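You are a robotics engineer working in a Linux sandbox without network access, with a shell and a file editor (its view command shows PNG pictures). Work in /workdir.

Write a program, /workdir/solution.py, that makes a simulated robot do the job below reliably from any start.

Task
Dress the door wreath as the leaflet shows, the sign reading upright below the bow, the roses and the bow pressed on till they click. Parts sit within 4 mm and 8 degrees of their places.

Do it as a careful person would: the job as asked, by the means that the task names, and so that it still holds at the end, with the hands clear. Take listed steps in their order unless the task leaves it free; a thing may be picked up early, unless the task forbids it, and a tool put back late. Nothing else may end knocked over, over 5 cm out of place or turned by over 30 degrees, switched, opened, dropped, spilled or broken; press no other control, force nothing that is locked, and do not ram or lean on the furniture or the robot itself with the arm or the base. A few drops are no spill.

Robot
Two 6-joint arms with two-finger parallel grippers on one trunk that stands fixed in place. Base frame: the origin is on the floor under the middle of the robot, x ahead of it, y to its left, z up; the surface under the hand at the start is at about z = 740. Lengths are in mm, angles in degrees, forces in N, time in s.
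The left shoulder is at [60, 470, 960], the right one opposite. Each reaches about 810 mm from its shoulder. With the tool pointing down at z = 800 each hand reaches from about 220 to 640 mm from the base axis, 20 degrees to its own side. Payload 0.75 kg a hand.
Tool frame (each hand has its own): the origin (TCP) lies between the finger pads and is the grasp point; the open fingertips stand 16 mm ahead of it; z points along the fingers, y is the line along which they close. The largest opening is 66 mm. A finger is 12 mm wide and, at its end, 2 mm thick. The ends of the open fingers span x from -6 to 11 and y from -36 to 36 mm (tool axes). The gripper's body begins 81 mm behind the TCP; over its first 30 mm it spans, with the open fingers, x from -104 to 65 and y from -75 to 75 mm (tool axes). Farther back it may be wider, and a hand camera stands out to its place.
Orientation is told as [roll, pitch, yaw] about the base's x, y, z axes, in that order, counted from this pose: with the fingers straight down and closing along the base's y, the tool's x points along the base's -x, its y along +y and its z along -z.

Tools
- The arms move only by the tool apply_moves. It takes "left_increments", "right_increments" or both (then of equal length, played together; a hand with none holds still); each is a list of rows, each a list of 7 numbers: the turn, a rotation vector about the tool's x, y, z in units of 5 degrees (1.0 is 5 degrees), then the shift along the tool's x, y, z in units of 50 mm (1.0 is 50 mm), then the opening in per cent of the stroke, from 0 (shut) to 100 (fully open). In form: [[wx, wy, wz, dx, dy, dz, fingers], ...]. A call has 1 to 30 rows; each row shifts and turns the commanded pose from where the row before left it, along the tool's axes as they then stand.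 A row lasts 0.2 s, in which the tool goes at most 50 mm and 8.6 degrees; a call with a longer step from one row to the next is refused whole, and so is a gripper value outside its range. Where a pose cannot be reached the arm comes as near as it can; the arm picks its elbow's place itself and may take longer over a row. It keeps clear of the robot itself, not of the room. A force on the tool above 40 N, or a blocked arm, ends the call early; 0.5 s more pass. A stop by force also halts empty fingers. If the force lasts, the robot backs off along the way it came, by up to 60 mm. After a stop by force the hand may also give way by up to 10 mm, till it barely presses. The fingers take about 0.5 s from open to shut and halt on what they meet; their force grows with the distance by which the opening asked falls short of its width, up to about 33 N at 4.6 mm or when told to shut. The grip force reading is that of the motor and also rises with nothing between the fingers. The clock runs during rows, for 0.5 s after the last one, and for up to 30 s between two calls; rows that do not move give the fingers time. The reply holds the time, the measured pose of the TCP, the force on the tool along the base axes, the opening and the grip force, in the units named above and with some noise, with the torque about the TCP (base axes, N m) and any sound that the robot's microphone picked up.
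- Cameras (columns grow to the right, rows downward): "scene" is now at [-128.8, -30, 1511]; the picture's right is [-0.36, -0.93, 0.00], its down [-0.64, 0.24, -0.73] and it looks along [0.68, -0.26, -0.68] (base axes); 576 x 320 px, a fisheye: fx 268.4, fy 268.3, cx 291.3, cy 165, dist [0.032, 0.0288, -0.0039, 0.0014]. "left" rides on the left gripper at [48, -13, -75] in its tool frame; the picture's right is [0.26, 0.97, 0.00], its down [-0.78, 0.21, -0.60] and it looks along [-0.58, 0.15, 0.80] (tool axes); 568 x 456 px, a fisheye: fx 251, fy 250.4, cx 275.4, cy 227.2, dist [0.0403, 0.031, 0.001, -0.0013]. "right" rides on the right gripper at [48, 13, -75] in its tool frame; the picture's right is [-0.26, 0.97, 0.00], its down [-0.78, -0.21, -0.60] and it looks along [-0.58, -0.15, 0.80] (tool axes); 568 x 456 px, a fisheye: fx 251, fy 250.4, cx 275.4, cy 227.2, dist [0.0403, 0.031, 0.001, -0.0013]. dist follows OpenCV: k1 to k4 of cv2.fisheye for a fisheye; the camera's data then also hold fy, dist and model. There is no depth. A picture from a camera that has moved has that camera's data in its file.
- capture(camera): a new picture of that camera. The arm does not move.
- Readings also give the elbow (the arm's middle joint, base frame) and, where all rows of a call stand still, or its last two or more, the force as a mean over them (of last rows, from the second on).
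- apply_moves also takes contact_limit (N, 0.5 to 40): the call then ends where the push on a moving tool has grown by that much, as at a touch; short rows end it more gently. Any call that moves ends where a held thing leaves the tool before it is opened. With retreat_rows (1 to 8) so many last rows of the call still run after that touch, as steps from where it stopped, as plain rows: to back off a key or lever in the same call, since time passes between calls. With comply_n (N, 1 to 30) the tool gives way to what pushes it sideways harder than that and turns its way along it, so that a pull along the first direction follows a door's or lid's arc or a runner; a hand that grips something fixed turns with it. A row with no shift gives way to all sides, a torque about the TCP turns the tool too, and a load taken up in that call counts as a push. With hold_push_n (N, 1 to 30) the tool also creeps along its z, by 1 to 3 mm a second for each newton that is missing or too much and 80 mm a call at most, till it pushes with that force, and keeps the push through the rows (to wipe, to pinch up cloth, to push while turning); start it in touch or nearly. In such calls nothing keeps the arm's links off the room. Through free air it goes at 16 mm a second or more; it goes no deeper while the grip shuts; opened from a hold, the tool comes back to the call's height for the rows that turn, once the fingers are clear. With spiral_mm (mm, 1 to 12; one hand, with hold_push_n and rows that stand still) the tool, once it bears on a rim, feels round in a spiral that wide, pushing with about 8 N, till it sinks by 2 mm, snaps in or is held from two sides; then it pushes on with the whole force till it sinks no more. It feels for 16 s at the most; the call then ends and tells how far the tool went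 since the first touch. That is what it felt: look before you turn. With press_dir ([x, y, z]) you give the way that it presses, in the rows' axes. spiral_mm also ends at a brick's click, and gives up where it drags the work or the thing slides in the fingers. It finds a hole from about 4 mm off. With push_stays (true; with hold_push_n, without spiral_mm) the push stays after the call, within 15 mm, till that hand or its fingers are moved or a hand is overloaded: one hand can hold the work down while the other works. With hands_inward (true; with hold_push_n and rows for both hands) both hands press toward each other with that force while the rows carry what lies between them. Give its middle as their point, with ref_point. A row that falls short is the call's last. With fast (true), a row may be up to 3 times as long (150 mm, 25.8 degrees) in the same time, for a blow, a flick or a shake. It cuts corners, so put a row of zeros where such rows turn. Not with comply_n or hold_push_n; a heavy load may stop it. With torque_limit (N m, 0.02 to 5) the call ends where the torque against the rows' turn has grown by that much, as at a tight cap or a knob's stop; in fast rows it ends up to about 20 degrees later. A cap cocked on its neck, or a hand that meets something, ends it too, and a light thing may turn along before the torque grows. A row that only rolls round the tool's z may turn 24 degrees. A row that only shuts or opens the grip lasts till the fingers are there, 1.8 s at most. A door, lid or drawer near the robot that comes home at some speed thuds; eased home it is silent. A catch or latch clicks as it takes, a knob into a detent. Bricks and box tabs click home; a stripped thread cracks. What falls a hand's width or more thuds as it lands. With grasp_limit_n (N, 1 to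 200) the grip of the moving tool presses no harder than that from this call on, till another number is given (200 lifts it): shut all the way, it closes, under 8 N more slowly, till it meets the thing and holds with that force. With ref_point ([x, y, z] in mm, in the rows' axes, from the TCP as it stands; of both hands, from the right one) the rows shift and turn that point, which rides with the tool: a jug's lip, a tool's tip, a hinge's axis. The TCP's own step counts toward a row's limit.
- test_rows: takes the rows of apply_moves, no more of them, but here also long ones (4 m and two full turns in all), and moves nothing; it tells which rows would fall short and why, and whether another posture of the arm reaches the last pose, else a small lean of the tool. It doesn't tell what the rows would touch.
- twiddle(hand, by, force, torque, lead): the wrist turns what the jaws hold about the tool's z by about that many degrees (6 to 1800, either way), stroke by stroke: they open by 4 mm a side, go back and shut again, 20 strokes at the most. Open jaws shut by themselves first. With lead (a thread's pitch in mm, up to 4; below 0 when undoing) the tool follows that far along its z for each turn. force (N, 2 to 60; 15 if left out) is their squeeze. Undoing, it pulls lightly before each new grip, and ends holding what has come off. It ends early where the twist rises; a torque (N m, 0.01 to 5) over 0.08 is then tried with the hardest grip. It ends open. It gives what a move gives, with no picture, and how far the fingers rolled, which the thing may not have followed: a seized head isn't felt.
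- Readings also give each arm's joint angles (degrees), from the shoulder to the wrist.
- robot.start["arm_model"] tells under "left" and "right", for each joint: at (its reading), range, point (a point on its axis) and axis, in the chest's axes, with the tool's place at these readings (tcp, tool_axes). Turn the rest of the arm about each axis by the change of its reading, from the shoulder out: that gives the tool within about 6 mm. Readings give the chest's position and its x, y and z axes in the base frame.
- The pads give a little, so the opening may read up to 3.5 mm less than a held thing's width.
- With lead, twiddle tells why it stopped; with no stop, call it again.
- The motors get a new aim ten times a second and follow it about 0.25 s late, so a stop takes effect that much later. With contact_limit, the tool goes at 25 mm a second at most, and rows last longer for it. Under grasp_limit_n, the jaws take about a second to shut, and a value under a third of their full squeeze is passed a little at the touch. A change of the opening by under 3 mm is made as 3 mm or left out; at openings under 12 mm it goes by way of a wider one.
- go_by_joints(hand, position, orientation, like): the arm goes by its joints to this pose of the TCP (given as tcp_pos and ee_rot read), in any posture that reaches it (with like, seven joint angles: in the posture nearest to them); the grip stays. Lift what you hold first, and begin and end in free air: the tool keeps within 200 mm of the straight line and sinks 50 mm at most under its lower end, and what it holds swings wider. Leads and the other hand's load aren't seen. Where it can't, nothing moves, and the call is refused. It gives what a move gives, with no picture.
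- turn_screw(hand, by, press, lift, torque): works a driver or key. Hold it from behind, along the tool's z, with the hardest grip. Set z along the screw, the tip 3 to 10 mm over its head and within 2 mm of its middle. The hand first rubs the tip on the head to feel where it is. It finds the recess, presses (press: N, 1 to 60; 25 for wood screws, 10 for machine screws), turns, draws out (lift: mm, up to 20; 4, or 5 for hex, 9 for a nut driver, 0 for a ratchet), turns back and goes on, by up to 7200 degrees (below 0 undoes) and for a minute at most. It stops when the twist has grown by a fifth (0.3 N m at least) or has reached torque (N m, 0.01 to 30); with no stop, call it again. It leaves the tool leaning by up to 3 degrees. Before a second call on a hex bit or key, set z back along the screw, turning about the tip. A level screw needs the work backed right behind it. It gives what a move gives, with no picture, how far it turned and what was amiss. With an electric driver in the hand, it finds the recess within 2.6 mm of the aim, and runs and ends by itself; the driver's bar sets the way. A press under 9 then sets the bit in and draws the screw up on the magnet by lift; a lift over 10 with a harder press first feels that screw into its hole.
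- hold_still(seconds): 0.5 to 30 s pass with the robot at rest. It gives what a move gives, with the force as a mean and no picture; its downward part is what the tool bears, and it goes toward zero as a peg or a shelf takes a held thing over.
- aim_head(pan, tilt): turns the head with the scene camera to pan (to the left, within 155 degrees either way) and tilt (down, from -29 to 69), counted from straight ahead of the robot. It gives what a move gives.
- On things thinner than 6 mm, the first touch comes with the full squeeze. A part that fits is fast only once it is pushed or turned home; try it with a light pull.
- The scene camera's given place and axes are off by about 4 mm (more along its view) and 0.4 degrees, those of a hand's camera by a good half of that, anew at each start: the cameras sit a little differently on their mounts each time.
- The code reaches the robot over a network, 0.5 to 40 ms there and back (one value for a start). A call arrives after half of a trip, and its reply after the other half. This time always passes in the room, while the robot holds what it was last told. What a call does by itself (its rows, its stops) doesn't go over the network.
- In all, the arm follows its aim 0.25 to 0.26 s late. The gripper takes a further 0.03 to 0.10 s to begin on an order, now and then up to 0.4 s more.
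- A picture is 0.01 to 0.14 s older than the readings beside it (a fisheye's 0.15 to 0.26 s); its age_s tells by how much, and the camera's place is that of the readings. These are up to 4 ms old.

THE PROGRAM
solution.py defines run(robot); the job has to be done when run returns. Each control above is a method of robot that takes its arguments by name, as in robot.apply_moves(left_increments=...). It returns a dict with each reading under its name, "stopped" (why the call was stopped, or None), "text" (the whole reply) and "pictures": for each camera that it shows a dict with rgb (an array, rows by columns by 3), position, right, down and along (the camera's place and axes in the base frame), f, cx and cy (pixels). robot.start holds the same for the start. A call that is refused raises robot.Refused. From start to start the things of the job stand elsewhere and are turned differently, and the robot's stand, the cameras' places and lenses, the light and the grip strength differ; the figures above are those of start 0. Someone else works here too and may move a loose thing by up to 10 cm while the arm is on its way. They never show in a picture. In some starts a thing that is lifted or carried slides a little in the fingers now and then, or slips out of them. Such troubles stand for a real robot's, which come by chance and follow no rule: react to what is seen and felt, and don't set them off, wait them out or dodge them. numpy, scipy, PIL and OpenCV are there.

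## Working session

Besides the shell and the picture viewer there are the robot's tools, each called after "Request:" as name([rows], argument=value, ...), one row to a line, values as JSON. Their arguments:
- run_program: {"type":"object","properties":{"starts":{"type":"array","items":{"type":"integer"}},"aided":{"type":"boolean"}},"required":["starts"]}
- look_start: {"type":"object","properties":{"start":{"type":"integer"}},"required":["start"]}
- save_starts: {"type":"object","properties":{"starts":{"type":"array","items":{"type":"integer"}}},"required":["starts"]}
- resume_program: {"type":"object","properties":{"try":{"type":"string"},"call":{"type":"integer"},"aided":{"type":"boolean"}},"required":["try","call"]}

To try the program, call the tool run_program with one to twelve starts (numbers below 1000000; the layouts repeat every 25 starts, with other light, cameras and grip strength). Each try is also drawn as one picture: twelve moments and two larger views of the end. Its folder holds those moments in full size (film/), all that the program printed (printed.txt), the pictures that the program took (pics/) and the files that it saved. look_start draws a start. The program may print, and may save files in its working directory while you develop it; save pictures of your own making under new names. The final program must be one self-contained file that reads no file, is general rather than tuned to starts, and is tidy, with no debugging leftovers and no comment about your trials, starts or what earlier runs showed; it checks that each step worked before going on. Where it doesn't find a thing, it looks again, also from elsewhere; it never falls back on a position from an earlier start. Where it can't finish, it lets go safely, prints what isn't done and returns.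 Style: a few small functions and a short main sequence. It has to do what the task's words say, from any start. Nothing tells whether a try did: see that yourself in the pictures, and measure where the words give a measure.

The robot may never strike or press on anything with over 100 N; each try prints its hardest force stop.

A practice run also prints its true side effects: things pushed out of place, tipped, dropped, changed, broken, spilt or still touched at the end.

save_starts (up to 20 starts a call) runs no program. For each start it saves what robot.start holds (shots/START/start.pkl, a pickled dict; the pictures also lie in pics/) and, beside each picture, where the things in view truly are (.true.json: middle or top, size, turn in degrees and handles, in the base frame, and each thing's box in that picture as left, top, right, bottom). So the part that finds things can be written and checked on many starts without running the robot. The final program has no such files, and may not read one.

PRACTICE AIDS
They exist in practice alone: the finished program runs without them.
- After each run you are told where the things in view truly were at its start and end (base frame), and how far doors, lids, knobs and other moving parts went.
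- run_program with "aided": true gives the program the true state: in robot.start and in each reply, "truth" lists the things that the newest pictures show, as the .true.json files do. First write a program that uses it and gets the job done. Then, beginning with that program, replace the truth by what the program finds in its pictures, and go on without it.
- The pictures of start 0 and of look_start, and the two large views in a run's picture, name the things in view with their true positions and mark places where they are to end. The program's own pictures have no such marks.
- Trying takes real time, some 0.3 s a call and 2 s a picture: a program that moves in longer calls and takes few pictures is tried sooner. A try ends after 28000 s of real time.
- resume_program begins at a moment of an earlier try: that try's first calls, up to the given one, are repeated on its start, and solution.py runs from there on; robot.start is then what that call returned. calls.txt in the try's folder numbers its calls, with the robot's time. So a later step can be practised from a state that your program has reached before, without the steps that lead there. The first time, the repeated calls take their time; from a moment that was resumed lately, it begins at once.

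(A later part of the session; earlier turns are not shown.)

```bash
cd /workdir && wc -l dev/src/*.py && cat dev/src/a_base.py dev/src/d_kinds.py
```

```text
  287 dev/src/a_base.py
  175 dev/src/b_view.py
   83 dev/src/c_fit.py
  141 dev/src/d_kinds.py
  114 dev/src/e_ring.py
  107 dev/src/f_find.py
  126 dev/src/g_plan.py
  188 dev/src/h_bench.py
  294 dev/src/i_moves.py
  142 dev/src/j_main.py
   67 dev/src/x_log.py
 1724 total
"""Dress the door wreath: find each part with the hand cameras and set it on its peg, in the leaflet's order."""
from contextlib import suppress
from copy import copy
from dataclasses import dataclass, replace
from itertools import chain, product

import cv2
import numpy as np
from scipy.optimize import least_squares
from scipy.spatial.transform import Rotation

TABLE, BOARD, DISC, PEG_TOP, SAFE = 740.0, 749.0, 775.0, 796.0, 895.0
UP = np.array([0.0, 0.0, 1.0])


class Trouble(Exception):
    """A step that did not work out."""


# ---------------------------------------------------------------- geometry
# Poses are 4x4 matrices in mm; most of these helpers also take stacks of them.

def turn(axis, degrees):
    """Pose that turns about the x, y or z axis."""
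    c, s = np.cos(np.radians(degrees)), np.sin(np.radians(degrees))
    i, j = {"x": (1, 2), "y": (2, 0), "z": (0, 1)}[axis]
    pose = np.zeros(np.shape(c) + (4, 4)) + np.eye(4)
    pose[..., i, i], pose[..., i, j], pose[..., j, i], pose[..., j, j] = c, -s, s, c
    return pose


def shift(vector, rotvec=None):
    """Pose from a position and an optional rotation vector in degrees."""
    pose = np.zeros(np.shape(vector)[:-1] + (4, 4)) + np.eye(4)
    pose[..., :3, 3] = vector
    if rotvec is not None:
        pose[:3, :3] = cv2.Rodrigues(np.radians(np.asarray(rotvec, float)))[0]
    return pose


def lifted(pose, height):
    return shift(height * UP) @ pose


def apply(pose, points):
    offset = pose[..., None, :3, 3] if pose.ndim > 2 and np.ndim(points) > 1 else pose[..., :3, 3]
    return np.asarray(points, float) @ np.swapaxes(pose[..., :3, :3], -1, -2) + offset


def inverse(pose):
    return np.linalg.inv(pose)


def rotvec(pose):
    return Rotation.from_matrix(pose[:3, :3]).as_rotvec(degrees=True)


def norm(vector):
    return np.sqrt(np.einsum("...i,...i", vector, vector))


def ramp(value, low, high):
    return np.clip((value - low) / (high - low), 0, 1)


def arccos(value):
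    return np.degrees(np.arccos(np.clip(value, -1, 1)))


def wrap(degrees, period=360):
    return (degrees + period / 2) % period - period / 2


def bearing(vector):
    return np.degrees(np.arctan2(vector[..., 1], vector[..., 0]))


def heading(degrees):
    return turn("z", degrees)[..., :3, 0]


def leaning(position, azimuth, tilt):
    """Tool pose with the fingers leaning from straight down toward an azimuth."""
    return shift(position) @ turn("z", azimuth) @ turn("y", 180 - tilt)


def lathe(profile, sides=24):
    """Points of a solid of revolution given as (radius, height) pairs."""
    return np.concatenate([radius * heading(np.arange(sides) * 360 / sides) + height * UP for radius, height in profile])


def box(xs, ys, zs):
    return np.array([(x, y, z) for x in xs for y in ys for z in zs], float)


# -------------------------------------------------------------------- arms

UPPER_ARM, KINK = np.hypot(60, 300), np.degrees(np.arctan2(60, 300))
LOW = np.array([-170, -100, 24, -170, 12, -172])
HIGH = np.array([170, 68, 170, 170, 122, 172])
SLACK = np.array([0.09, 0.82, 0.3, 0.05, 0.05, 0.05])  # degrees by which friction holds a joint back
DROOP = np.array([0.0, -0.7, 0.1, 0.0, -0.2, 0.0])  # degrees by which a joint is led against gravity
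STIFFNESS = np.array([1, 4.5, 3.8, np.inf, 1.5, np.inf])  # N m per degree


class Arm:
    """One arm: kinematics with calibrated errors, and moves that make up for joint friction."""

    def __init__(self, robot, name):
        self.robot, self.name = robot, name
        self.side = 1 if name == "right" else -1
        self.shoulder = np.array([60.0, -470.0 * self.side, 960.0])
        self.errors, self.base = np.zeros(15), np.eye(4)
        self.way, self.opening, self.clicked = np.zeros(6), 100.0, False
        self.load, self.origin, self.glances = None, None, []  # the kind of part held, where it lay, the latest views of it
        self.grasped, self.held = None, None  # its pose in the tool's frame: when it was taken, and as it is seen now
        self.read(robot.start)
        self.sent = self.forward(self.joints)
        self.mount = inverse(self.sent) @ camera_pose(robot.start["pictures"][name])

    def forward(self, q):
        pose = shift(self.shoulder) @ turn("z", self.side * q[0]) @ turn("y", q[1]) @ shift([60, 0, 300])
        pose = pose @ turn("y", q[2]) @ shift([0, 0, 300]) @ turn("z", self.side * q[3])
        return pose @ turn("y", q[4]) @ turn("z", self.side * q[5]) @ shift([0, 0, 200])

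    def backward(self, pose):
        """Joint angles of a pose; the elbow comes out straight where it is too far away."""
        wrist = pose[..., :3, 3] - 200 * pose[..., :3, 2] - self.shoulder
        span, azimuth = np.minimum(norm(wrist), UPPER_ARM + 300), bearing(wrist)
        elbow = arccos((span ** 2 - UPPER_ARM ** 2 - 300 ** 2) / (600 * UPPER_ARM)) + KINK
        lift = arccos((span ** 2 + UPPER_ARM ** 2 - 300 ** 2) / (2 * span * UPPER_ARM))
        lean = arccos(wrist[..., 2] / norm(wrist)) - lift - KINK
        hand = turn("y", -lean - elbow) @ turn("z", -azimuth) @ pose
        roll, pitch, spin = bearing(hand[..., 2]), arccos(hand[..., 2, 2]), bearing(hand[..., 2, :2] * [-1, 1])
        return np.stack([self.side * azimuth, lean, elbow, self.side * roll, pitch, self.side * spin], -1)

    def offsets(self, q, errors):
        """True minus read joint angles: encoder offsets and sag under gravity."""
        upper, fore, hand = (np.sin(np.radians(q[..., links].sum(-1) + kink))
                             for links, kink in (([1], KINK), ([1, 2], 0), ([1, 2, 4], 0)))
        sag = np.stack([upper + 0.6 * fore - 1.3, fore - 1, hand], -1) * errors[12:]
        return errors[:6] + sag @ np.eye(6)[[1, 2, 4]]

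    def tool(self, q=None, errors=None):
        """True tool pose at read joint angles."""
        q, errors = self.joints if q is None else q, self.errors if errors is None else errors
        return self.base @ self.forward(q + self.offsets(q, errors))

    def eye(self, q, errors):
        """True pose of the hand camera at read joint angles."""
        return self.tool(q, errors) @ shift(errors[6:9]) @ self.mount @ shift([0, 0, 0], errors[9:12])

    def solve(self, pose):
        """Joint readings at which the tool truly has this pose."""
        q = self.backward(inverse(self.base) @ pose)
        return q - self.offsets(q, self.errors)

    def margin(self, pose):
        """Degrees left to the nearest joint limit, or as good as that to the trunk; below zero the pose is out of reach."""
        q, (x, y, _) = self.solve(pose), np.moveaxis(apply(pose, (0, 0, -200)), -1, 0)
        return np.minimum(np.minimum(q - LOW, HIGH - q).min(-1), (x - 180 - 55 * ramp(abs(y), 250, 130)) / 4)

    def read(self, reply):
        roll, pitch, yaw = reply[self.name + "_ee_rot"]
        pose = shift(reply[self.name + "_tcp_pos"]) @ turn("z", yaw) @ turn("y", pitch) @ turn("x", roll) @ turn("y", 180)
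        self.joints, self.width = self.backward(pose), reply[self.name + "_gripper_width"]
        self.clicked |= "snap" in reply["text"]

    def send(self, commands, pace=40.0, rest=0, **options):
        """Play commanded joint angles at no more than pace mm a row, then some rows at rest."""
        rows = []
        for command in commands:
            last = self.backward(self.sent)
            poses = [self.forward(q) for q in np.linspace(last, command, 5)]
            steps = [inverse(a) @ b for a, b in zip(poses, poses[1:])]
            length = 4 * max(max(norm(step[:3, 3]) / (pace if rows else 45), norm(rotvec(step)) / 7.5) for step in steps)
            for q in np.linspace(last, command, int(length) + 2)[1:]:
                step, self.sent = inverse(self.sent) @ self.forward(q), self.forward(q)
                rows.append([*(rotvec(step) / 5).tolist(), *(step[:3, 3] / 50).tolist(), self.opening])
        rows += [[0, 0, 0, 0, 0, 0, self.opening]] * rest
        for first in range(0, len(rows), 30):
            try:
                reply = self.robot.apply_moves(**{self.name + "_increments": rows[first:first + 30]}, **options)
            except self.robot.Refused as refusal:
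                reply = {**self.robot.hold_still(seconds=0.5), "stopped": str(refusal)}
            self.read(reply)
            if reply["stopped"] or "out of reach" in reply["text"]:
                self.sent, self.way = self.forward(self.joints + DROOP), np.zeros(6)
                raise Trouble(f"the {self.name} arm stopped short: {reply['stopped'] or 'out of reach'}")

    def follow(self, path, pace=40.0, free=True):
        """Go through joint angles, leading each joint by its friction."""
        path, commands = [self.joints, *path], []
        for here, there in zip(path, path[1:]):
            self.way = np.where(abs(there - here) > 0.04, np.sign(there - here), self.way)
            commands += [q + DROOP + SLACK * self.way for q in ([there] if commands else [here, there])]
        self.send(commands, pace)
        if free:
            self.sent = self.forward(commands[-1] + 0.8 * (self.joints - path[-1]))

    def line(self, pose, pace=15.0, free=True):
        """Go to a pose on a straight line; free tells that nothing is touched on the way."""
        start = self.tool()
        step = inverse(start) @ pose
        count = int(max(norm(step[:3, 3]) / 15, norm(rotvec(step)) / 5)) + 1
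        shares = np.arange(1, count + 1) / count
        self.follow([self.solve(start @ shift(step[:3, 3] * f, rotvec(step) * f)) for f in shares], pace, free)

    def settle(self, pose, point, within=0.8, height=2.0):
        """Correct until a point of the tool is where the pose puts it, within so much on the level and in height.

        Where the corrections pile up, the hand touches something, and they are taken back."""
        total = np.zeros(3)
        for count in range(8):
            miss = apply(self.tool(), point) - apply(pose, point)
            TRACE("settle", count, miss, only=norm(miss) > 5)
            if norm(miss / [within, within, height]) < 1:
                return
            total += miss
            if norm(total) > 18:
                TRACE("ease", count, miss, total)
                self.sent, self.way = shift(-0.6 * total) @ self.sent, np.zeros(6)
                self.send([self.joints + DROOP])
                if norm(miss) > 4.5:
                    raise Trouble(f"something is in the way of the {self.name} hand")
                return
            self.follow([self.solve(pose)], 5)

    def press(self, pose, force):
        """Lead the joints beyond a pose by what it takes to push straight down with a force."""
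        q = self.solve(pose)
        levers = np.array([self.forward(q + step)[2, 3] - self.forward(q)[2, 3] for step in np.eye(6) * np.degrees(1e-3)])
        self.send([q + DROOP + SLACK * self.way - force * levers / STIFFNESS], rest=1)

    def seek(self):
        """Sink with a light push; on a peg's tip, feel round till the hole is found."""
        with suppress(Trouble):
            self.send([], rest=3, hold_push_n=5, spiral_mm=4, press_dir=(-self.tool()[2, :3]).tolist())
        self.sent, self.way = self.forward(self.joints + DROOP), np.zeros(6)

    def holds(self):
        return self.load is not None and self.width > self.load.width / 2

    def raised(self, pose, height=SAFE):
        """The pose at a height that clears the table, drawn in where the arm is too short for it."""
        pose = lifted(pose, max(0, height - pose[2, 3]))
        inward = heading(bearing(self.shoulder - pose[:3, 3]))
        while self.solve(pose)[2] < LOW[2] + 1:
            pose = shift(inward * 3) @ pose
        return pose

    def travel(self, pose):
        """Go to a pose by way of the free air above the table."""
        if self.tool()[2, 3] < SAFE - 10:
            self.line(self.raised(self.tool()), 25)
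        path = np.linspace(self.joints, self.solve(self.raised(pose)), 9)[1:]
        self.follow([self.solve(self.raised(self.tool(q), SAFE - 10)) for q in path])
        if pose[2, 3] < SAFE:
            self.line(pose, 25)

    def home(self):
        azimuth = -12 * self.side
        pose = leaning(self.shoulder + 380 * heading(azimuth) + 20 * UP, azimuth, 0)
        if norm(self.tool()[:3, 3] - pose[:3, 3]) > 20:
            self.travel(pose)

    def fingers(self, width, **options):
        self.opening = float(np.clip(width / 0.66, 0, 100))
        self.send([], rest=1, **options)
        self.send([], rest=2, **options)

    def look(self):
        """A picture from the hand's camera; it also tells how a load now lies in the fingers."""
        self.send([], rest=1)
        picture = self.robot.capture(camera=self.name)["pictures"][self.name]
        view = View(picture, self)
        if self.load:
            if not self.holds():
                raise Trouble(f"the {self.load.name} has slipped out of the fingers")
            glance = View(picture, self, tips=4)
            glance.pose = inverse(glance.tool) @ glance.pose
            self.glances = self.glances[-2:] + [glance]
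            self.held = in_hand(self.glances, self.load, self.grasped)
            view.hide(view.tool @ self.held, self.load.solids, 4)
        return view


# ------------------------------------------------------------------- parts
# A part's frame lies at the foot of its hole, with x toward the top of the wreath.

PEGS = 100 * heading(45 * np.arange(8))
PEG_NAMES = ("top", "top left", "left", "bottom left", "bottom", "bottom right", "right", "top right")


def peg_solids():
    return [lathe([(3.2, 0), (3.2, 10)], 12), lathe([(2.1, 10), (2.1, 17), (1.1, 20)], 12), lathe([(9.2, 0), (9.2, -1.2)])]


def rose_solids(wide, high):
    bloom = lathe([(9.3, 10), (18.3, 13.9), (23.5, 21.8), (26.2, 32), (25.4, 39), (14.9, 42.2)])
    return [bloom * [wide, wide, high], lathe([(6.5, 0), (6.5, 10)], 12)]


def rosette_solids():
    half = np.array([(7, 3, 2.4), (14, 9, 4.5), (22, 12.4, 6.3), (30, 12.3, 6.8), (38, 8.3, 5.6), (44.7, 0, 3.4)])
    return [apply(turn("z", 72 * k - 90), np.r_[half, half * [1, -1, 1]]) for k in range(5)] + [lathe([(8, 0), (8, 10)], 16)]


def bow_solids():
    angle = np.arange(12) * np.pi / 6
    out, up = np.sin(angle / 2), np.sin(angle)
    half = [np.concatenate([apply(turn("z", swing), np.c_[length * out, side * (5 + 3.5 * out), 18.3 + height * up])
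                            for side in (-1, 1)]) for swing, length, height in ((73, 40.4, 7), (102.2, 34.6, 8.1))]
    half.append(np.array([(-5, 0, 18.6), (-4, 7, 18.6), (-37, 25, 9.7), (-44, 10, 10.3)]))
    return half + [solid * [1, -1, 1] for solid in half] + [lathe([(4, 17), (6.5, 22), (4, 28)], 8), lathe([(6.5, 0), (6.5, 14)], 12)]


def loop_solids():
    return [lathe([(7.8, 0), (7.8, 10.4)], 16), box((6, 26), (-3.6, 3.6), (0, 3)), lathe([(23.6, 0.2), (23.6, 2.2)], 32) + [47, 0, 0]]


def wire_score(lines):
    """How clearly a circle of wire shows in the third worst of its eight sectors."""
    places, sectors = grid([0, 0, 0], 39), []
    for angle in range(0, 360, 45):
        inner, wire, outer = (mean_over(lines, (abs(wrap(bearing(places) - angle)) <= 22.5) & (abs(norm(places) - radius) <= half))
                              for radius, half in ((10, 5), (22.5, 3), (34, 4)))
        sectors.append(wire - np.maximum(inner, outer))
    return 2 * np.sort(sectors, 0)[2]


def plate_score(novel, grey, crimson):
    plate = novel + grey
    shape = np.max([oblong(plate, (21, 114), yaw) - oblong(plate, (39, 132), yaw) for yaw in range(0, 180, 6)], 0)
    return 2 * shape * ramp(around(crimson, 21), 0, 0.12)


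def rests(*tilts):
    """Ways to lie: for each tilt, given as (degrees, toward, step of yaw, period of yaw), a stack of all its yaws."""
    return [turn("z", np.arange(0, period, step) + toward) @ turn("y", tilt) @ turn("z", -toward) for tilt, toward, step, period in tilts]


@dataclass(eq=False)
class Kind:
    """What the parts of one sort have in common."""
    name: str
    solids: list  # its shape, as convex point sets
    feature: callable  # what tells it from its background
    bulk: list  # (x, y, radius, top) of upright cylinders that hold it
    grip: float  # height at which the finger tips hold it
    width: float  # its width there
    seats: tuple = ()  # the pegs that each part goes on
    middle: tuple = (0, 0, 0)  # the point at which it is spotted
    radius: float = 0  # about how far it reaches from there
    clues: tuple = ()  # features whose overhead images go into score
    score: callable = None
    rests: tuple = ()  # orientations in which it may lie
    period: int = 360  # degrees after which it looks the same
    spins: tuple = tuple(range(0, 360, 6))  # directions in which the hand may lean over it
    play: int = 0  # degrees by which closing fingers may straighten it
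    depth: float = 0  # how far behind the finger tips the pads bear on it
    clicks: bool = False

    @property
    def pinch(self):
        return self.grip + self.depth


ROSETTE = Kind("leaf rosette", rosette_solids(), greenness, [(0, 0, 42, 6), (0, 0, 8, 10)], grip=5.5, width=15,
               seats=((5,), (7,), (3,), (1,)), middle=(0, 0, 5), radius=42, clues=(greenness,),
               score=lambda green: around(green, 36), period=72,
               rests=rests((0, 0, 12, 72), (28, 0, 24, 360), (28, 36, 24, 360)))
SIGN = Kind("sign", [box((-20, 20), (-112, 112), (0.8, 4.5))], greyness, [(0, y, 23, 5) for y in range(-96, 97, 32)],
            grip=-3, width=39, seats=((2, 6),), middle=(0, 0, 4), radius=110, clues=(novelty, greyness, ink),
            score=plate_score, rests=rests((0, 0, 6, 180)), spins=(90, 270))
LOOP = Kind("hanging loop", loop_solids(), brass, [(0, 0, 8, 10), (47, 0, 25, 3)], grip=4.5, width=15,
            seats=((0,),), middle=(47, 0, 2), radius=30, clues=(wiry,), score=wire_score,
            rests=rests((0, 0, 15, 360), *((28, toward, 20, 360) for toward in (0, 90, 180, 270))),
            spins=tuple(6 * round(22.5 * flat / 6) for flat in range(16)))
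RED = Kind("red rose", rose_solids(1, 1), redness, [(0, 0, 27, 43)], grip=19, width=51,
           seats=((1,), (3,), (7,), (5,)), middle=(0, 0, 25), radius=27, clues=(redness,), score=lambda red: around(red, 21),
           rests=rests((0, 0, 1, 1), (56, 0, 30, 360), (180, 0, 1, 1)), period=6, depth=13, clicks=True)
WHITE = Kind("white rose", rose_solids(0.87, 0.965), petals, [(0, 0, 24, 41)], grip=18, width=44,
             seats=((2,), (4,), (6,)), middle=(0, 0, 24), radius=24, clues=(petals,),
             score=lambda grey: around(grey, 19) - 0.5 * around(grey, 42, 32), rests=RED.rests, period=6, depth=13, clicks=True)
BOW = Kind("bow", bow_solids(), goldness, [(0, 22, 23, 27), (0, -22, 23, 27), (-22, 0, 28, 22)], grip=19.5, width=14,
           seats=((0,),), middle=(-6, 0, 16), radius=42, clues=(ribbon,), score=lambda gold: 1.25 * around(gold, 27),
           rests=rests((0, 0, 20, 360), (42, 0, 15, 360), (30, 105, 20, 360), (30, -105, 20, 360)),
           spins=(90, 270), play=30, clicks=True)
PEG = Kind("peg", peg_solids(), whiteness, [], grip=12.5, width=4.5)
VINE = Kind("vine", [], None, [], grip=-17, width=46, spins=(90, 270))
LEAF = Kind("leaf", [], None, [], grip=1, width=24, spins=(0, 180))
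WIRE = Kind("wire", [], None, [], grip=-4, width=5, spins=(90, 270))
LOBES = {replace(BOW, solids=[apply(inverse(frame), solid) for solid in BOW.solids], middle=apply(inverse(frame), BOW.middle),
                 bulk=[(0, 0, 43, -58)], grip=-5, depth=5, width=15, play=0): frame  # the bow as held by a lobe, and that lobe's frame
         for frame in (shift([0, 29 * side, 18.3]) @ turn("x", -90 * side) @ turn("z", 90) for side in (-1, 1))}
LEAFLET_ORDER = (ROSETTE, SIGN, LOOP, RED, WHITE, BOW)


def seat_on_ring(kind, pegs):
    return shift(PEGS[list(pegs)].mean(0) + 11.5 * kind.clicks * UP)


def handles(kind, pose, pinned):
    """(kind, pose) of the places by which a part on its peg can be turned."""
    if kind is ROSETTE:
        return [(LEAF, pose @ turn("z", angle - 90) @ shift([30, 0, 0])) for angle in range(0, 360, 72)]
    if kind is LOOP and pinned:
        return [(WIRE, pose @ shift([47, 0, -1]) @ turn("z", angle) @ shift([22.5, 0, 0])) for angle in (-90, -75, -60, 60, 75, 90)]
    return [(kind, pose)]


def middle_of(kind, pose):
    return apply(pose, kind.middle)


def cylinders(parts):
    """(x, y, radius, top) of upright cylinders that hold these (kind, pose)."""
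    rows = [[*apply(pose, (x, y, top / 2))[:2], radius, apply(pose, lathe([(0, 0), (0, top), (radius, top / 2)]) + [x, y, 0])[:, 2].max()]
            for kind, pose in parts for x, y, radius, top in kind.bulk]
    return np.reshape(rows, (-1, 4))


def gaps(places, obstacles):
    """Level distance from each place to the nearest cylinder."""
    return (norm(places[..., None, :2] - obstacles[:, :2]) - obstacles[:, 2]).min(-1, initial=np.inf)
```

```bash
cd /workdir && cat dev/src/g_plan.py dev/src/h_bench.py
```

```text
# ---------------------------------------------------------------- planning

SPINS, TILTS, HOVER = np.arange(0, 360, 6), np.arange(-140, 141, 5), 32
EASY, FAIR, HARD = 3, 8, 16  # bounds of strain
ON_ITS_SIDE = turn("y", 80)  # as far as one grasp can right a rose that lies on its face


def grasps(kind):
    """Tool poses in a part's frame, by the direction and the amount of the hand's lean."""
    points = np.c_[5 + 0.12 * np.clip(TILTS, -45, 45) * (not kind.depth), 0 * TILTS, 16 - kind.depth + 0 * TILTS]
    return leaning(kind.pinch * UP, SPINS[:, None], TILTS) @ shift(-points)


def hovering(tool):
    """A tool pose raised within the plane between the fingers, so that they pass a part on both sides."""
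    way = UP - tool[..., 2:3, 1] * tool[..., :3, 1]
    return shift(HOVER * way / way[..., 2:]) @ tool


def opening(kind):
    return min(kind.width + (14 if kind.grip < 10 else 20), 66)


def hand_points(width):
    """Points that outline the fingers, the camera and the gripper's body."""
    rim = [(x, y, z) for x in (-104, -60, -20, 20, 65) for y in range(-75, 76, 25) for z in (-81, -111)
           if abs(y) == 75 or x in (-104, 65) or z == -81]
    return np.concatenate(finger_solids(width, 4)[:2] + [box((24, 34), (-width / 2 - 23, width / 2 + 23), (-54,)), rim])


def strain(bench, arm, kind, poses, obstacles):
    """How awkward each tool pose is; infinite where it is out of reach or the hand would hit something."""
    margin, down = np.zeros(poses.shape[:-2]), poses[..., 2, 2] < -0.5
    margin[down] = np.minimum(arm.margin(poses[down]), arm.margin(hovering(poses[down])) + 3)
    cost, near = np.full(margin.shape, np.inf), margin > 0.5
    points, q = apply(poses[near], hand_points(opening(kind))), arm.solve(poses[near])
    gap = np.full(len(points), 30.0)
    for x, y, radius, top in obstacles:
        gap = np.minimum(gap, np.maximum(np.hypot(points[..., 0] - x, points[..., 1] - y) - radius, points[..., 2] - top).min(1))
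    low = (points[..., 2] - floor(bench.board, points)).min(1)
    x, y, z = np.moveaxis(apply(inverse(bench.board), points), -1, 0)
    beyond = np.maximum(np.minimum(x - 190 - z / 3, 330 - abs(y)), np.minimum(y - 430, 70 - z)).max(1, initial=0)
    tried = sum(4 * (norm((poses[near] - pose)[:, :3, 3]) < 40) * (norm((poses[near] - pose)[:, :3, :3].reshape(-1, 9)) < 0.6)
                for pose in bench.failed)
    cost[near] = (tried + 4 * np.exp(-margin[near] / 8) + 8 * np.exp(-margin[near] / 1.5) + np.exp(-(q[:, 4] - 12) / 12)
                  + (q[:, 3] / 110) ** 2 + (q[:, 5] / 160) ** 2 + np.minimum(beyond / 15, 3)
                  + np.where((gap > -1) & (low > -1), 6 * np.exp(-gap / 4) + 2 * np.exp(-low / 3), np.inf))
    return cost


def table(bench, arm, kind, pose):
    """Strain of every grasp of a part at a pose."""
    cost, allowed = np.full((len(SPINS), len(TILTS)), np.inf), np.isin(SPINS, kind.spins)
    cost[allowed] = strain(bench, arm, kind, pose @ grasps(kind)[allowed], bench.obstacles(kind, pose))
    return cost + ((TILTS - 30) / 70) ** 2


def onward(bench, arm, kind, goal):
    """Strain of every grasp at a goal, with the part in whichever of its like turns is easiest."""
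    cost = table(bench, arm, kind, goal)
    return np.min([np.roll(cost, angle // 6, 0) for angle in range(0, 360, kind.period)], 0)


def plays(bench, kind, pose):
    """(pose, cost) of the ways in which the fingers may come at a part: askew where it gives, higher where it lies flat."""
    pose = levelled(pose) if tilt_of(pose) < 7 else pose
    pose = lifted(pose, max(0, floor(bench.board, pose[:3, 3]) + 1 + 1.2 * kind.depth - apply(pose, kind.pinch * UP)[2]))
    angles = range(-kind.play, kind.play + 1, 10)
    return [(pose @ shift((kind.grip - max(a, 0) / 7) * UP, [0, a, b]) @ shift(-kind.grip * UP), (a * a + b * b) / 150)
            for a in angles for b in angles]


def distrust(reach, grasp):
    """Extra strain of taking a part straight to its seat where the fingers came at it much askew."""
    return HARD * (norm(rotvec(inverse(reach) @ grasp)) > 16)


def best_grasp(bench, kind, pose, goals):
    """(arm, tool pose in the part's frame, grasp, strain) of the easiest way to take a part to one of the (goal, cost)."""
    options = [(None, None, None, np.inf)]
    for arm in bench.arms:
        takings = [(inverse(pose) @ aim, table(bench, arm, kind, aim) + extra) for aim, extra in plays(bench, kind, pose)]
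        if min(cost.min() for _, cost in takings) < np.inf:
            first, *others = [onward(bench, arm, kind, goal) + extra for goal, extra in goals]
            for askew, cost in takings:
                cost += np.min([first + distrust(askew, np.eye(4)), *others], 0)
                grasp = grasps(kind).reshape(-1, 4, 4)[cost.argmin()]
                options.append((arm, askew @ grasp, grasp, cost.min()))
    return min(options, key=lambda option: option[-1])


def best_goal(bench, arm, goals):
    """(index, turn about its axis, strain) of the goal that is easiest for the part as it lies in the fingers."""
    turns = turn("z", np.arange(0, 360, arm.load.period))
    costs = np.array([strain(bench, arm, arm.load, goal @ turns @ inverse(arm.held), bench.obstacles(arm.load, goal)) + extra
                      for goal, extra in goals])
    index, like = np.unravel_index(costs.argmin(), costs.shape)
    return index, turns[like], costs.min()


def resting_places(bench, kind, attitude, near, count, keep_off=()):
    """Poses on free patches of the board near a place, for a part in an attitude and turned in various ways."""
    places = grid([20, 0, 0], BOARD_HALF - kind.radius // 2 - [40, 20], 15).reshape(-1, 3)
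    places, centre, poses = apply(bench.board, places), bench.ring[:3, 3] - (DISC - BOARD) * UP, []
    places = np.array([*places[norm(places - centre) > 100]] + [centre] * (kind is ROSETTE))
    obstacles = np.array([*bench.obstacles(kind, attitude, np.inf), *keep_off, *bench.blocked])
    lowest = apply(attitude, np.concatenate(kind.solids))[:, 2].min()
    centred = shift(-middle_of(kind, attitude) * [1, 1, 0] - lowest * UP) @ attitude
    for turned in turn("z", np.arange(0, 360 if tilt_of(attitude) > 10 else kind.period, 30)) @ centred:
        room = np.min([gaps(places + [x, y, 0], obstacles) - radius for x, y, radius, _ in cylinders([(kind, turned)])], 0)
        cost = np.where(room > 8, norm(places - near) - 3 * np.minimum(room, 30), np.inf)
        for _ in range(count):
            if np.isfinite(cost.min()):
                poses.append(shift(places[cost.argmin()]) @ turned)
                cost[norm(places - places[cost.argmin()]) < 80] = np.inf
    return poses


def stopovers(bench, kind, attitude, pose, seat):
    """(resting place, cost of going on from there to a seat), near the middle and near the part's present pose."""
    bringing = [onward(bench, arm, kind, seat) for arm in bench.arms]
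    nears = np.array([330, seat[1, 3] / 3, BOARD]), pose[:3, 3] * [0.8, 1, 1]
    return [(place, 2 + min(HARD, *((table(bench, arm, kind, place) + cost).min() for arm, cost in zip(bench.arms, bringing))))
            for near in nears for place in resting_places(bench, kind, attitude, near, 3)]


# --------------------------------------------------------------- the work bench

BOARD_PINS = [(x, y) for x in (-130, -45, 40) for y in (-190, -275, -360)] + [(133, -297)]
BATTENS = [(x, y) for x in range(-140, -89, 10) for y in (205, 325)]


class Bench:
    """What is known of the board, the ring, the parts on it and the loose parts."""

    def __init__(self, robot):
        self.robot, self.arms = robot, [Arm(robot, "right"), Arm(robot, "left")]
        self.board, self.ring, self.placed, self.sightings = None, None, [], []
        self.blocked, self.failed, self.misses = [], [], 0  # resting places, grasps and aims that did not work
        self.released = {}  # where a part of each kind last left the fingers

    def nearest_arm(self, place):
        return min(self.arms, key=lambda arm: norm(arm.shoulder - place))

    def use(self, arm):
        """Send the other arm out of this one's way."""
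        for other in self.arms:
            if other is not arm:
                other.home()
        return arm

    def seat(self, kind, pegs):
        return self.ring @ seat_on_ring(kind, pegs)

    def missing(self, kind):
        return len(kind.seats) - sum(other is kind for other, _ in self.placed)

    def pinned(self, pegs):
        """Whether something has clicked onto these pegs."""
        return any(kind.clicks and others[0] in pegs for kind, others in self.placed)

    def overhangs(self):
        """Whether the ring lies so far over the board's near edge that a press would tip it."""
        return (inverse(self.board) @ self.ring)[0, 3] < -92

    def on_ring(self):
        return [(kind, self.seat(kind, pegs)) for kind, pegs in self.placed]

    def candidates(self, kind):
        """(rough pose, score) of what looks like a loose part of a kind, the surest first."""
        return sorted(((pose, score) for other, pose, score in self.sightings if other is kind), key=lambda found: -found[1])

    def loose(self):
        return [(kind, pose) for kind in LEAFLET_ORDER for pose, score in self.candidates(kind)[:self.missing(kind)] if score > SURE]

    def forget(self, kind, pose):
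        self.sightings = [seen for seen in self.sightings if not same_part(kind, pose, *seen[:2])]

    def take(self, kind, pose):
        """A part has been picked up, from the table or off the ring."""
        self.forget(kind, pose)
        self.placed = [entry for entry, part in zip(self.placed, self.on_ring()) if not same_part(kind, pose, *part)]

    def obstacles(self, kind, pose, within=200):
        """Cylinders around all else that stands near a part."""
        others = [part for part in self.loose() + self.on_ring() if not same_part(kind, pose, *part)]
        fixed = [(self.ring, PEGS, 3, PEG_TOP), (self.board, np.array(BOARD_PINS + BATTENS) @ np.eye(2, 3), 3, BOARD + 8)]
        fixed += [(self.ring, 100 * heading(np.arange(0, 360, 15)), 22, DISC - 4)] * (kind is not VINE)
        rows = np.concatenate([cylinders(others)] + [[[x, y, radius, top] for x, y, _ in apply(frame, points)]
                                                     for frame, points, radius, top in fixed])
        return rows[norm(rows[:, :2] - pose[:2, 3]) < within]

    def plausibility(self, kind, places):
        """Less than one on the ring and beyond the board's left, near and far edges, where other things are."""
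        x, y, _ = np.moveaxis(apply(inverse(self.board), places), -1, 0)
        on_ring = abs(norm((places - self.ring[:3, 3])[..., :2]) - 100) < 45
        return np.where(on_ring | (x > 190) & (y > -230) | (y > 420) | (x < -190), 0.45 if kind is ROSETTE else 0.5, 1)

    def note(self, arm, views):
        """Take in what an arm's survey shows."""
        self.follow_ring(views, whole=True)
        region = grid(self.board[:3, 3] + [30, -270 * arm.side, 0], (300, 380))
        found = spot(views, region, self.plausibility, {kind: self.missing(kind) for kind in LEAFLET_ORDER}, self.on_ring())
        self.sightings = found + [(kind, pose, score) for kind, pose, score in self.sightings
                                  if arm.side * (pose[1, 3] - self.board[1, 3]) > 40
                                  and not any(same_part(kind, pose, *seen[:2]) for seen in found)]
        TRACE("note", arm.name, [(k.name[:3], *middle_of(k, p)[:2].round().astype(int).tolist(), round(float(s), 2)) for k, p, s in found if s > SURE])

    def survey(self, arm, attempt=0):
        middle = self.board[:3, 3] + 10 * UP + 40 * min(attempt, 1) * heading(140 * attempt)
        self.note(arm, survey_views(self.use(arm), middle))

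    def marks(self):
        """Solids on the ring, and the feature of each; of the loop only the eye stays put."""
        covered = {peg for _, pegs in self.placed for peg in pegs}
        marks = [(solid + PEGS[peg], whiteness) for peg in range(8) if peg not in covered for solid in PEG.solids]
        return tuple(zip(*marks, *((apply(seat_on_ring(kind, pegs), solid), kind.feature) for kind, pegs in self.placed
                                   for solid in kind.solids[:1 if kind is LOOP else None])))

    def follow_ring(self, views, whole=False):
        """Fit the ring's pose to the views and tell whether it fits; views of the whole ring also show where it has gone."""
        marks = self.marks()

        def tried(place, yaw):
            return refine(views, *marks, shift([*place[:2], DISC]) @ turn("z", yaw), [5, 5, 1, 0.3, 0.3, 3], (12, 8, 5, 3, 3))

        pose, score = tried(self.ring[:3, 3], yaw_of(self.ring))
        if whole and score < SURE:
            place = ring_centre(views, self.ring[:3, 3], 150)[0]
            pose, score = best([(pose, score + 0.03)] + [tried(place, yaw_of(self.ring) + angle) for angle in range(-21, 22, 7)])
        TRACE("ring", round(score, 2), pose[:3, 3], round(yaw_of(pose), 1), (pose - self.ring)[:3, 3], ring=pose, draw=(views[-1:], marks[0], pose))
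        if score > LIKELY:
            self.ring = top_first(views, pose) if whole and not self.placed else pose
        return score > LIKELY

    def find_ring(self, arm):
        if not self.follow_ring(close_views(arm, self.ring[:3, 3], 230), whole=True):
            raise Trouble("the ring is not in sight")

    def mask(self, views, kinds):
        """Leave the parts of some kinds that are on the ring out of what the views show."""
        for view, (kind, pose) in product(views, self.on_ring()):
            view.hide(pose, kind.solids * (kind in kinds), 4)

    def inspect(self, kind, guess, least=FAINT):
        """The pose of a part as close views show it near a guess, or None where it fits no better than the least score."""
        near = middle_of(kind, guess)
        views = close_views(self.use(self.nearest_arm(near)), near, 200 if kind is SIGN else 150)
        self.mask(views, [kind])
        pose, score = recognise(kind, views, near, self.board)
        TRACE("inspect", kind.name, round(score, 2), pose[:3, 3], round(tilt_of(pose)), round(yaw_of(pose)), draw=(views, kind, pose), part=(kind, pose))
        self.forget(kind, guess)
        if score > max(least, LIKELY * (self.plausibility(kind, pose[:3, 3]) < 1)):
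            self.forget(kind, pose)
            self.sightings.append((kind, pose, 1))
            return pose


def same_part(kind, pose, other, other_pose):
    return kind.name == other.name and norm((middle_of(kind, pose) - middle_of(other, other_pose))[:2]) < kind.radius + 10


def scene_ring(robot):
    """The ring's middle as the head's camera shows it."""
    for pan, tilt in ((0, 48), (25, 40), (-25, 40)):
        robot.aim_head(pan=pan, tilt=tilt)
        robot.hold_still(seconds=0.5)
        centre, score = ring_centre([View(robot.capture(camera="scene")["pictures"]["scene"])], (490, 0), (250, 350))
        TRACE("scene", centre, score)
        if score > 0.08:
            return centre
    raise Trouble("the ring is not in sight")


def calibrate_arms(bench):
    """Calibrate both arms on the ring and bring them into one frame; all is done anew where the ring has been moved."""
    rings, centre = {}, scene_ring(bench.robot)
    for attempt in range(8):
        arm = next(arm for arm in bench.arms if arm not in rings)
        arm.errors, arm.base = np.zeros(15), np.eye(4)
        views = ring_views(arm, centre)
        arm.home()
        errors, ring, scores = calibrate(arm, views, centre)
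        before, centre = centre, scene_ring(bench.robot)
        TRACE("calibrate", arm.name, errors, np.round(scores, 2), ring[:3, 3])
        if norm(centre - before) > 8:
            rings = {}
        elif min(scores) > 0.3 - 0.07 * attempt:
            arm.errors, rings[arm] = errors, ring
        if len(rings) == 2:
            right, left = bench.arms
            pegs_apart = np.rint((yaw_of(rings[left]) - yaw_of(rings[right])) / 45)
            bench.ring, left.base = rings[right], rings[right] @ turn("z", 45 * pegs_apart) @ inverse(rings[left])
            return
    raise Trouble("the arms could not be calibrated on the ring")


def get_bearings(bench):
    """Calibrate the arms and survey the table; tells whether that worked."""
    try:
        for arm in bench.arms:
            arm.home()
        calibrate_arms(bench)
        views = {arm: survey_views(bench.use(arm), bench.ring[:3, 3] - 15 * UP) for arm in bench.arms}
    except Trouble as trouble:
        print(f"Looking round failed: {trouble}.")
        return False
    bench.board = find_board(sum(views.values(), []), bench.ring[:3, 3])
    TRACE("board", bench.board[:3, 3], yaw_of(bench.board))
    for arm in bench.arms:
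        bench.note(arm, views[arm])
    return True
```

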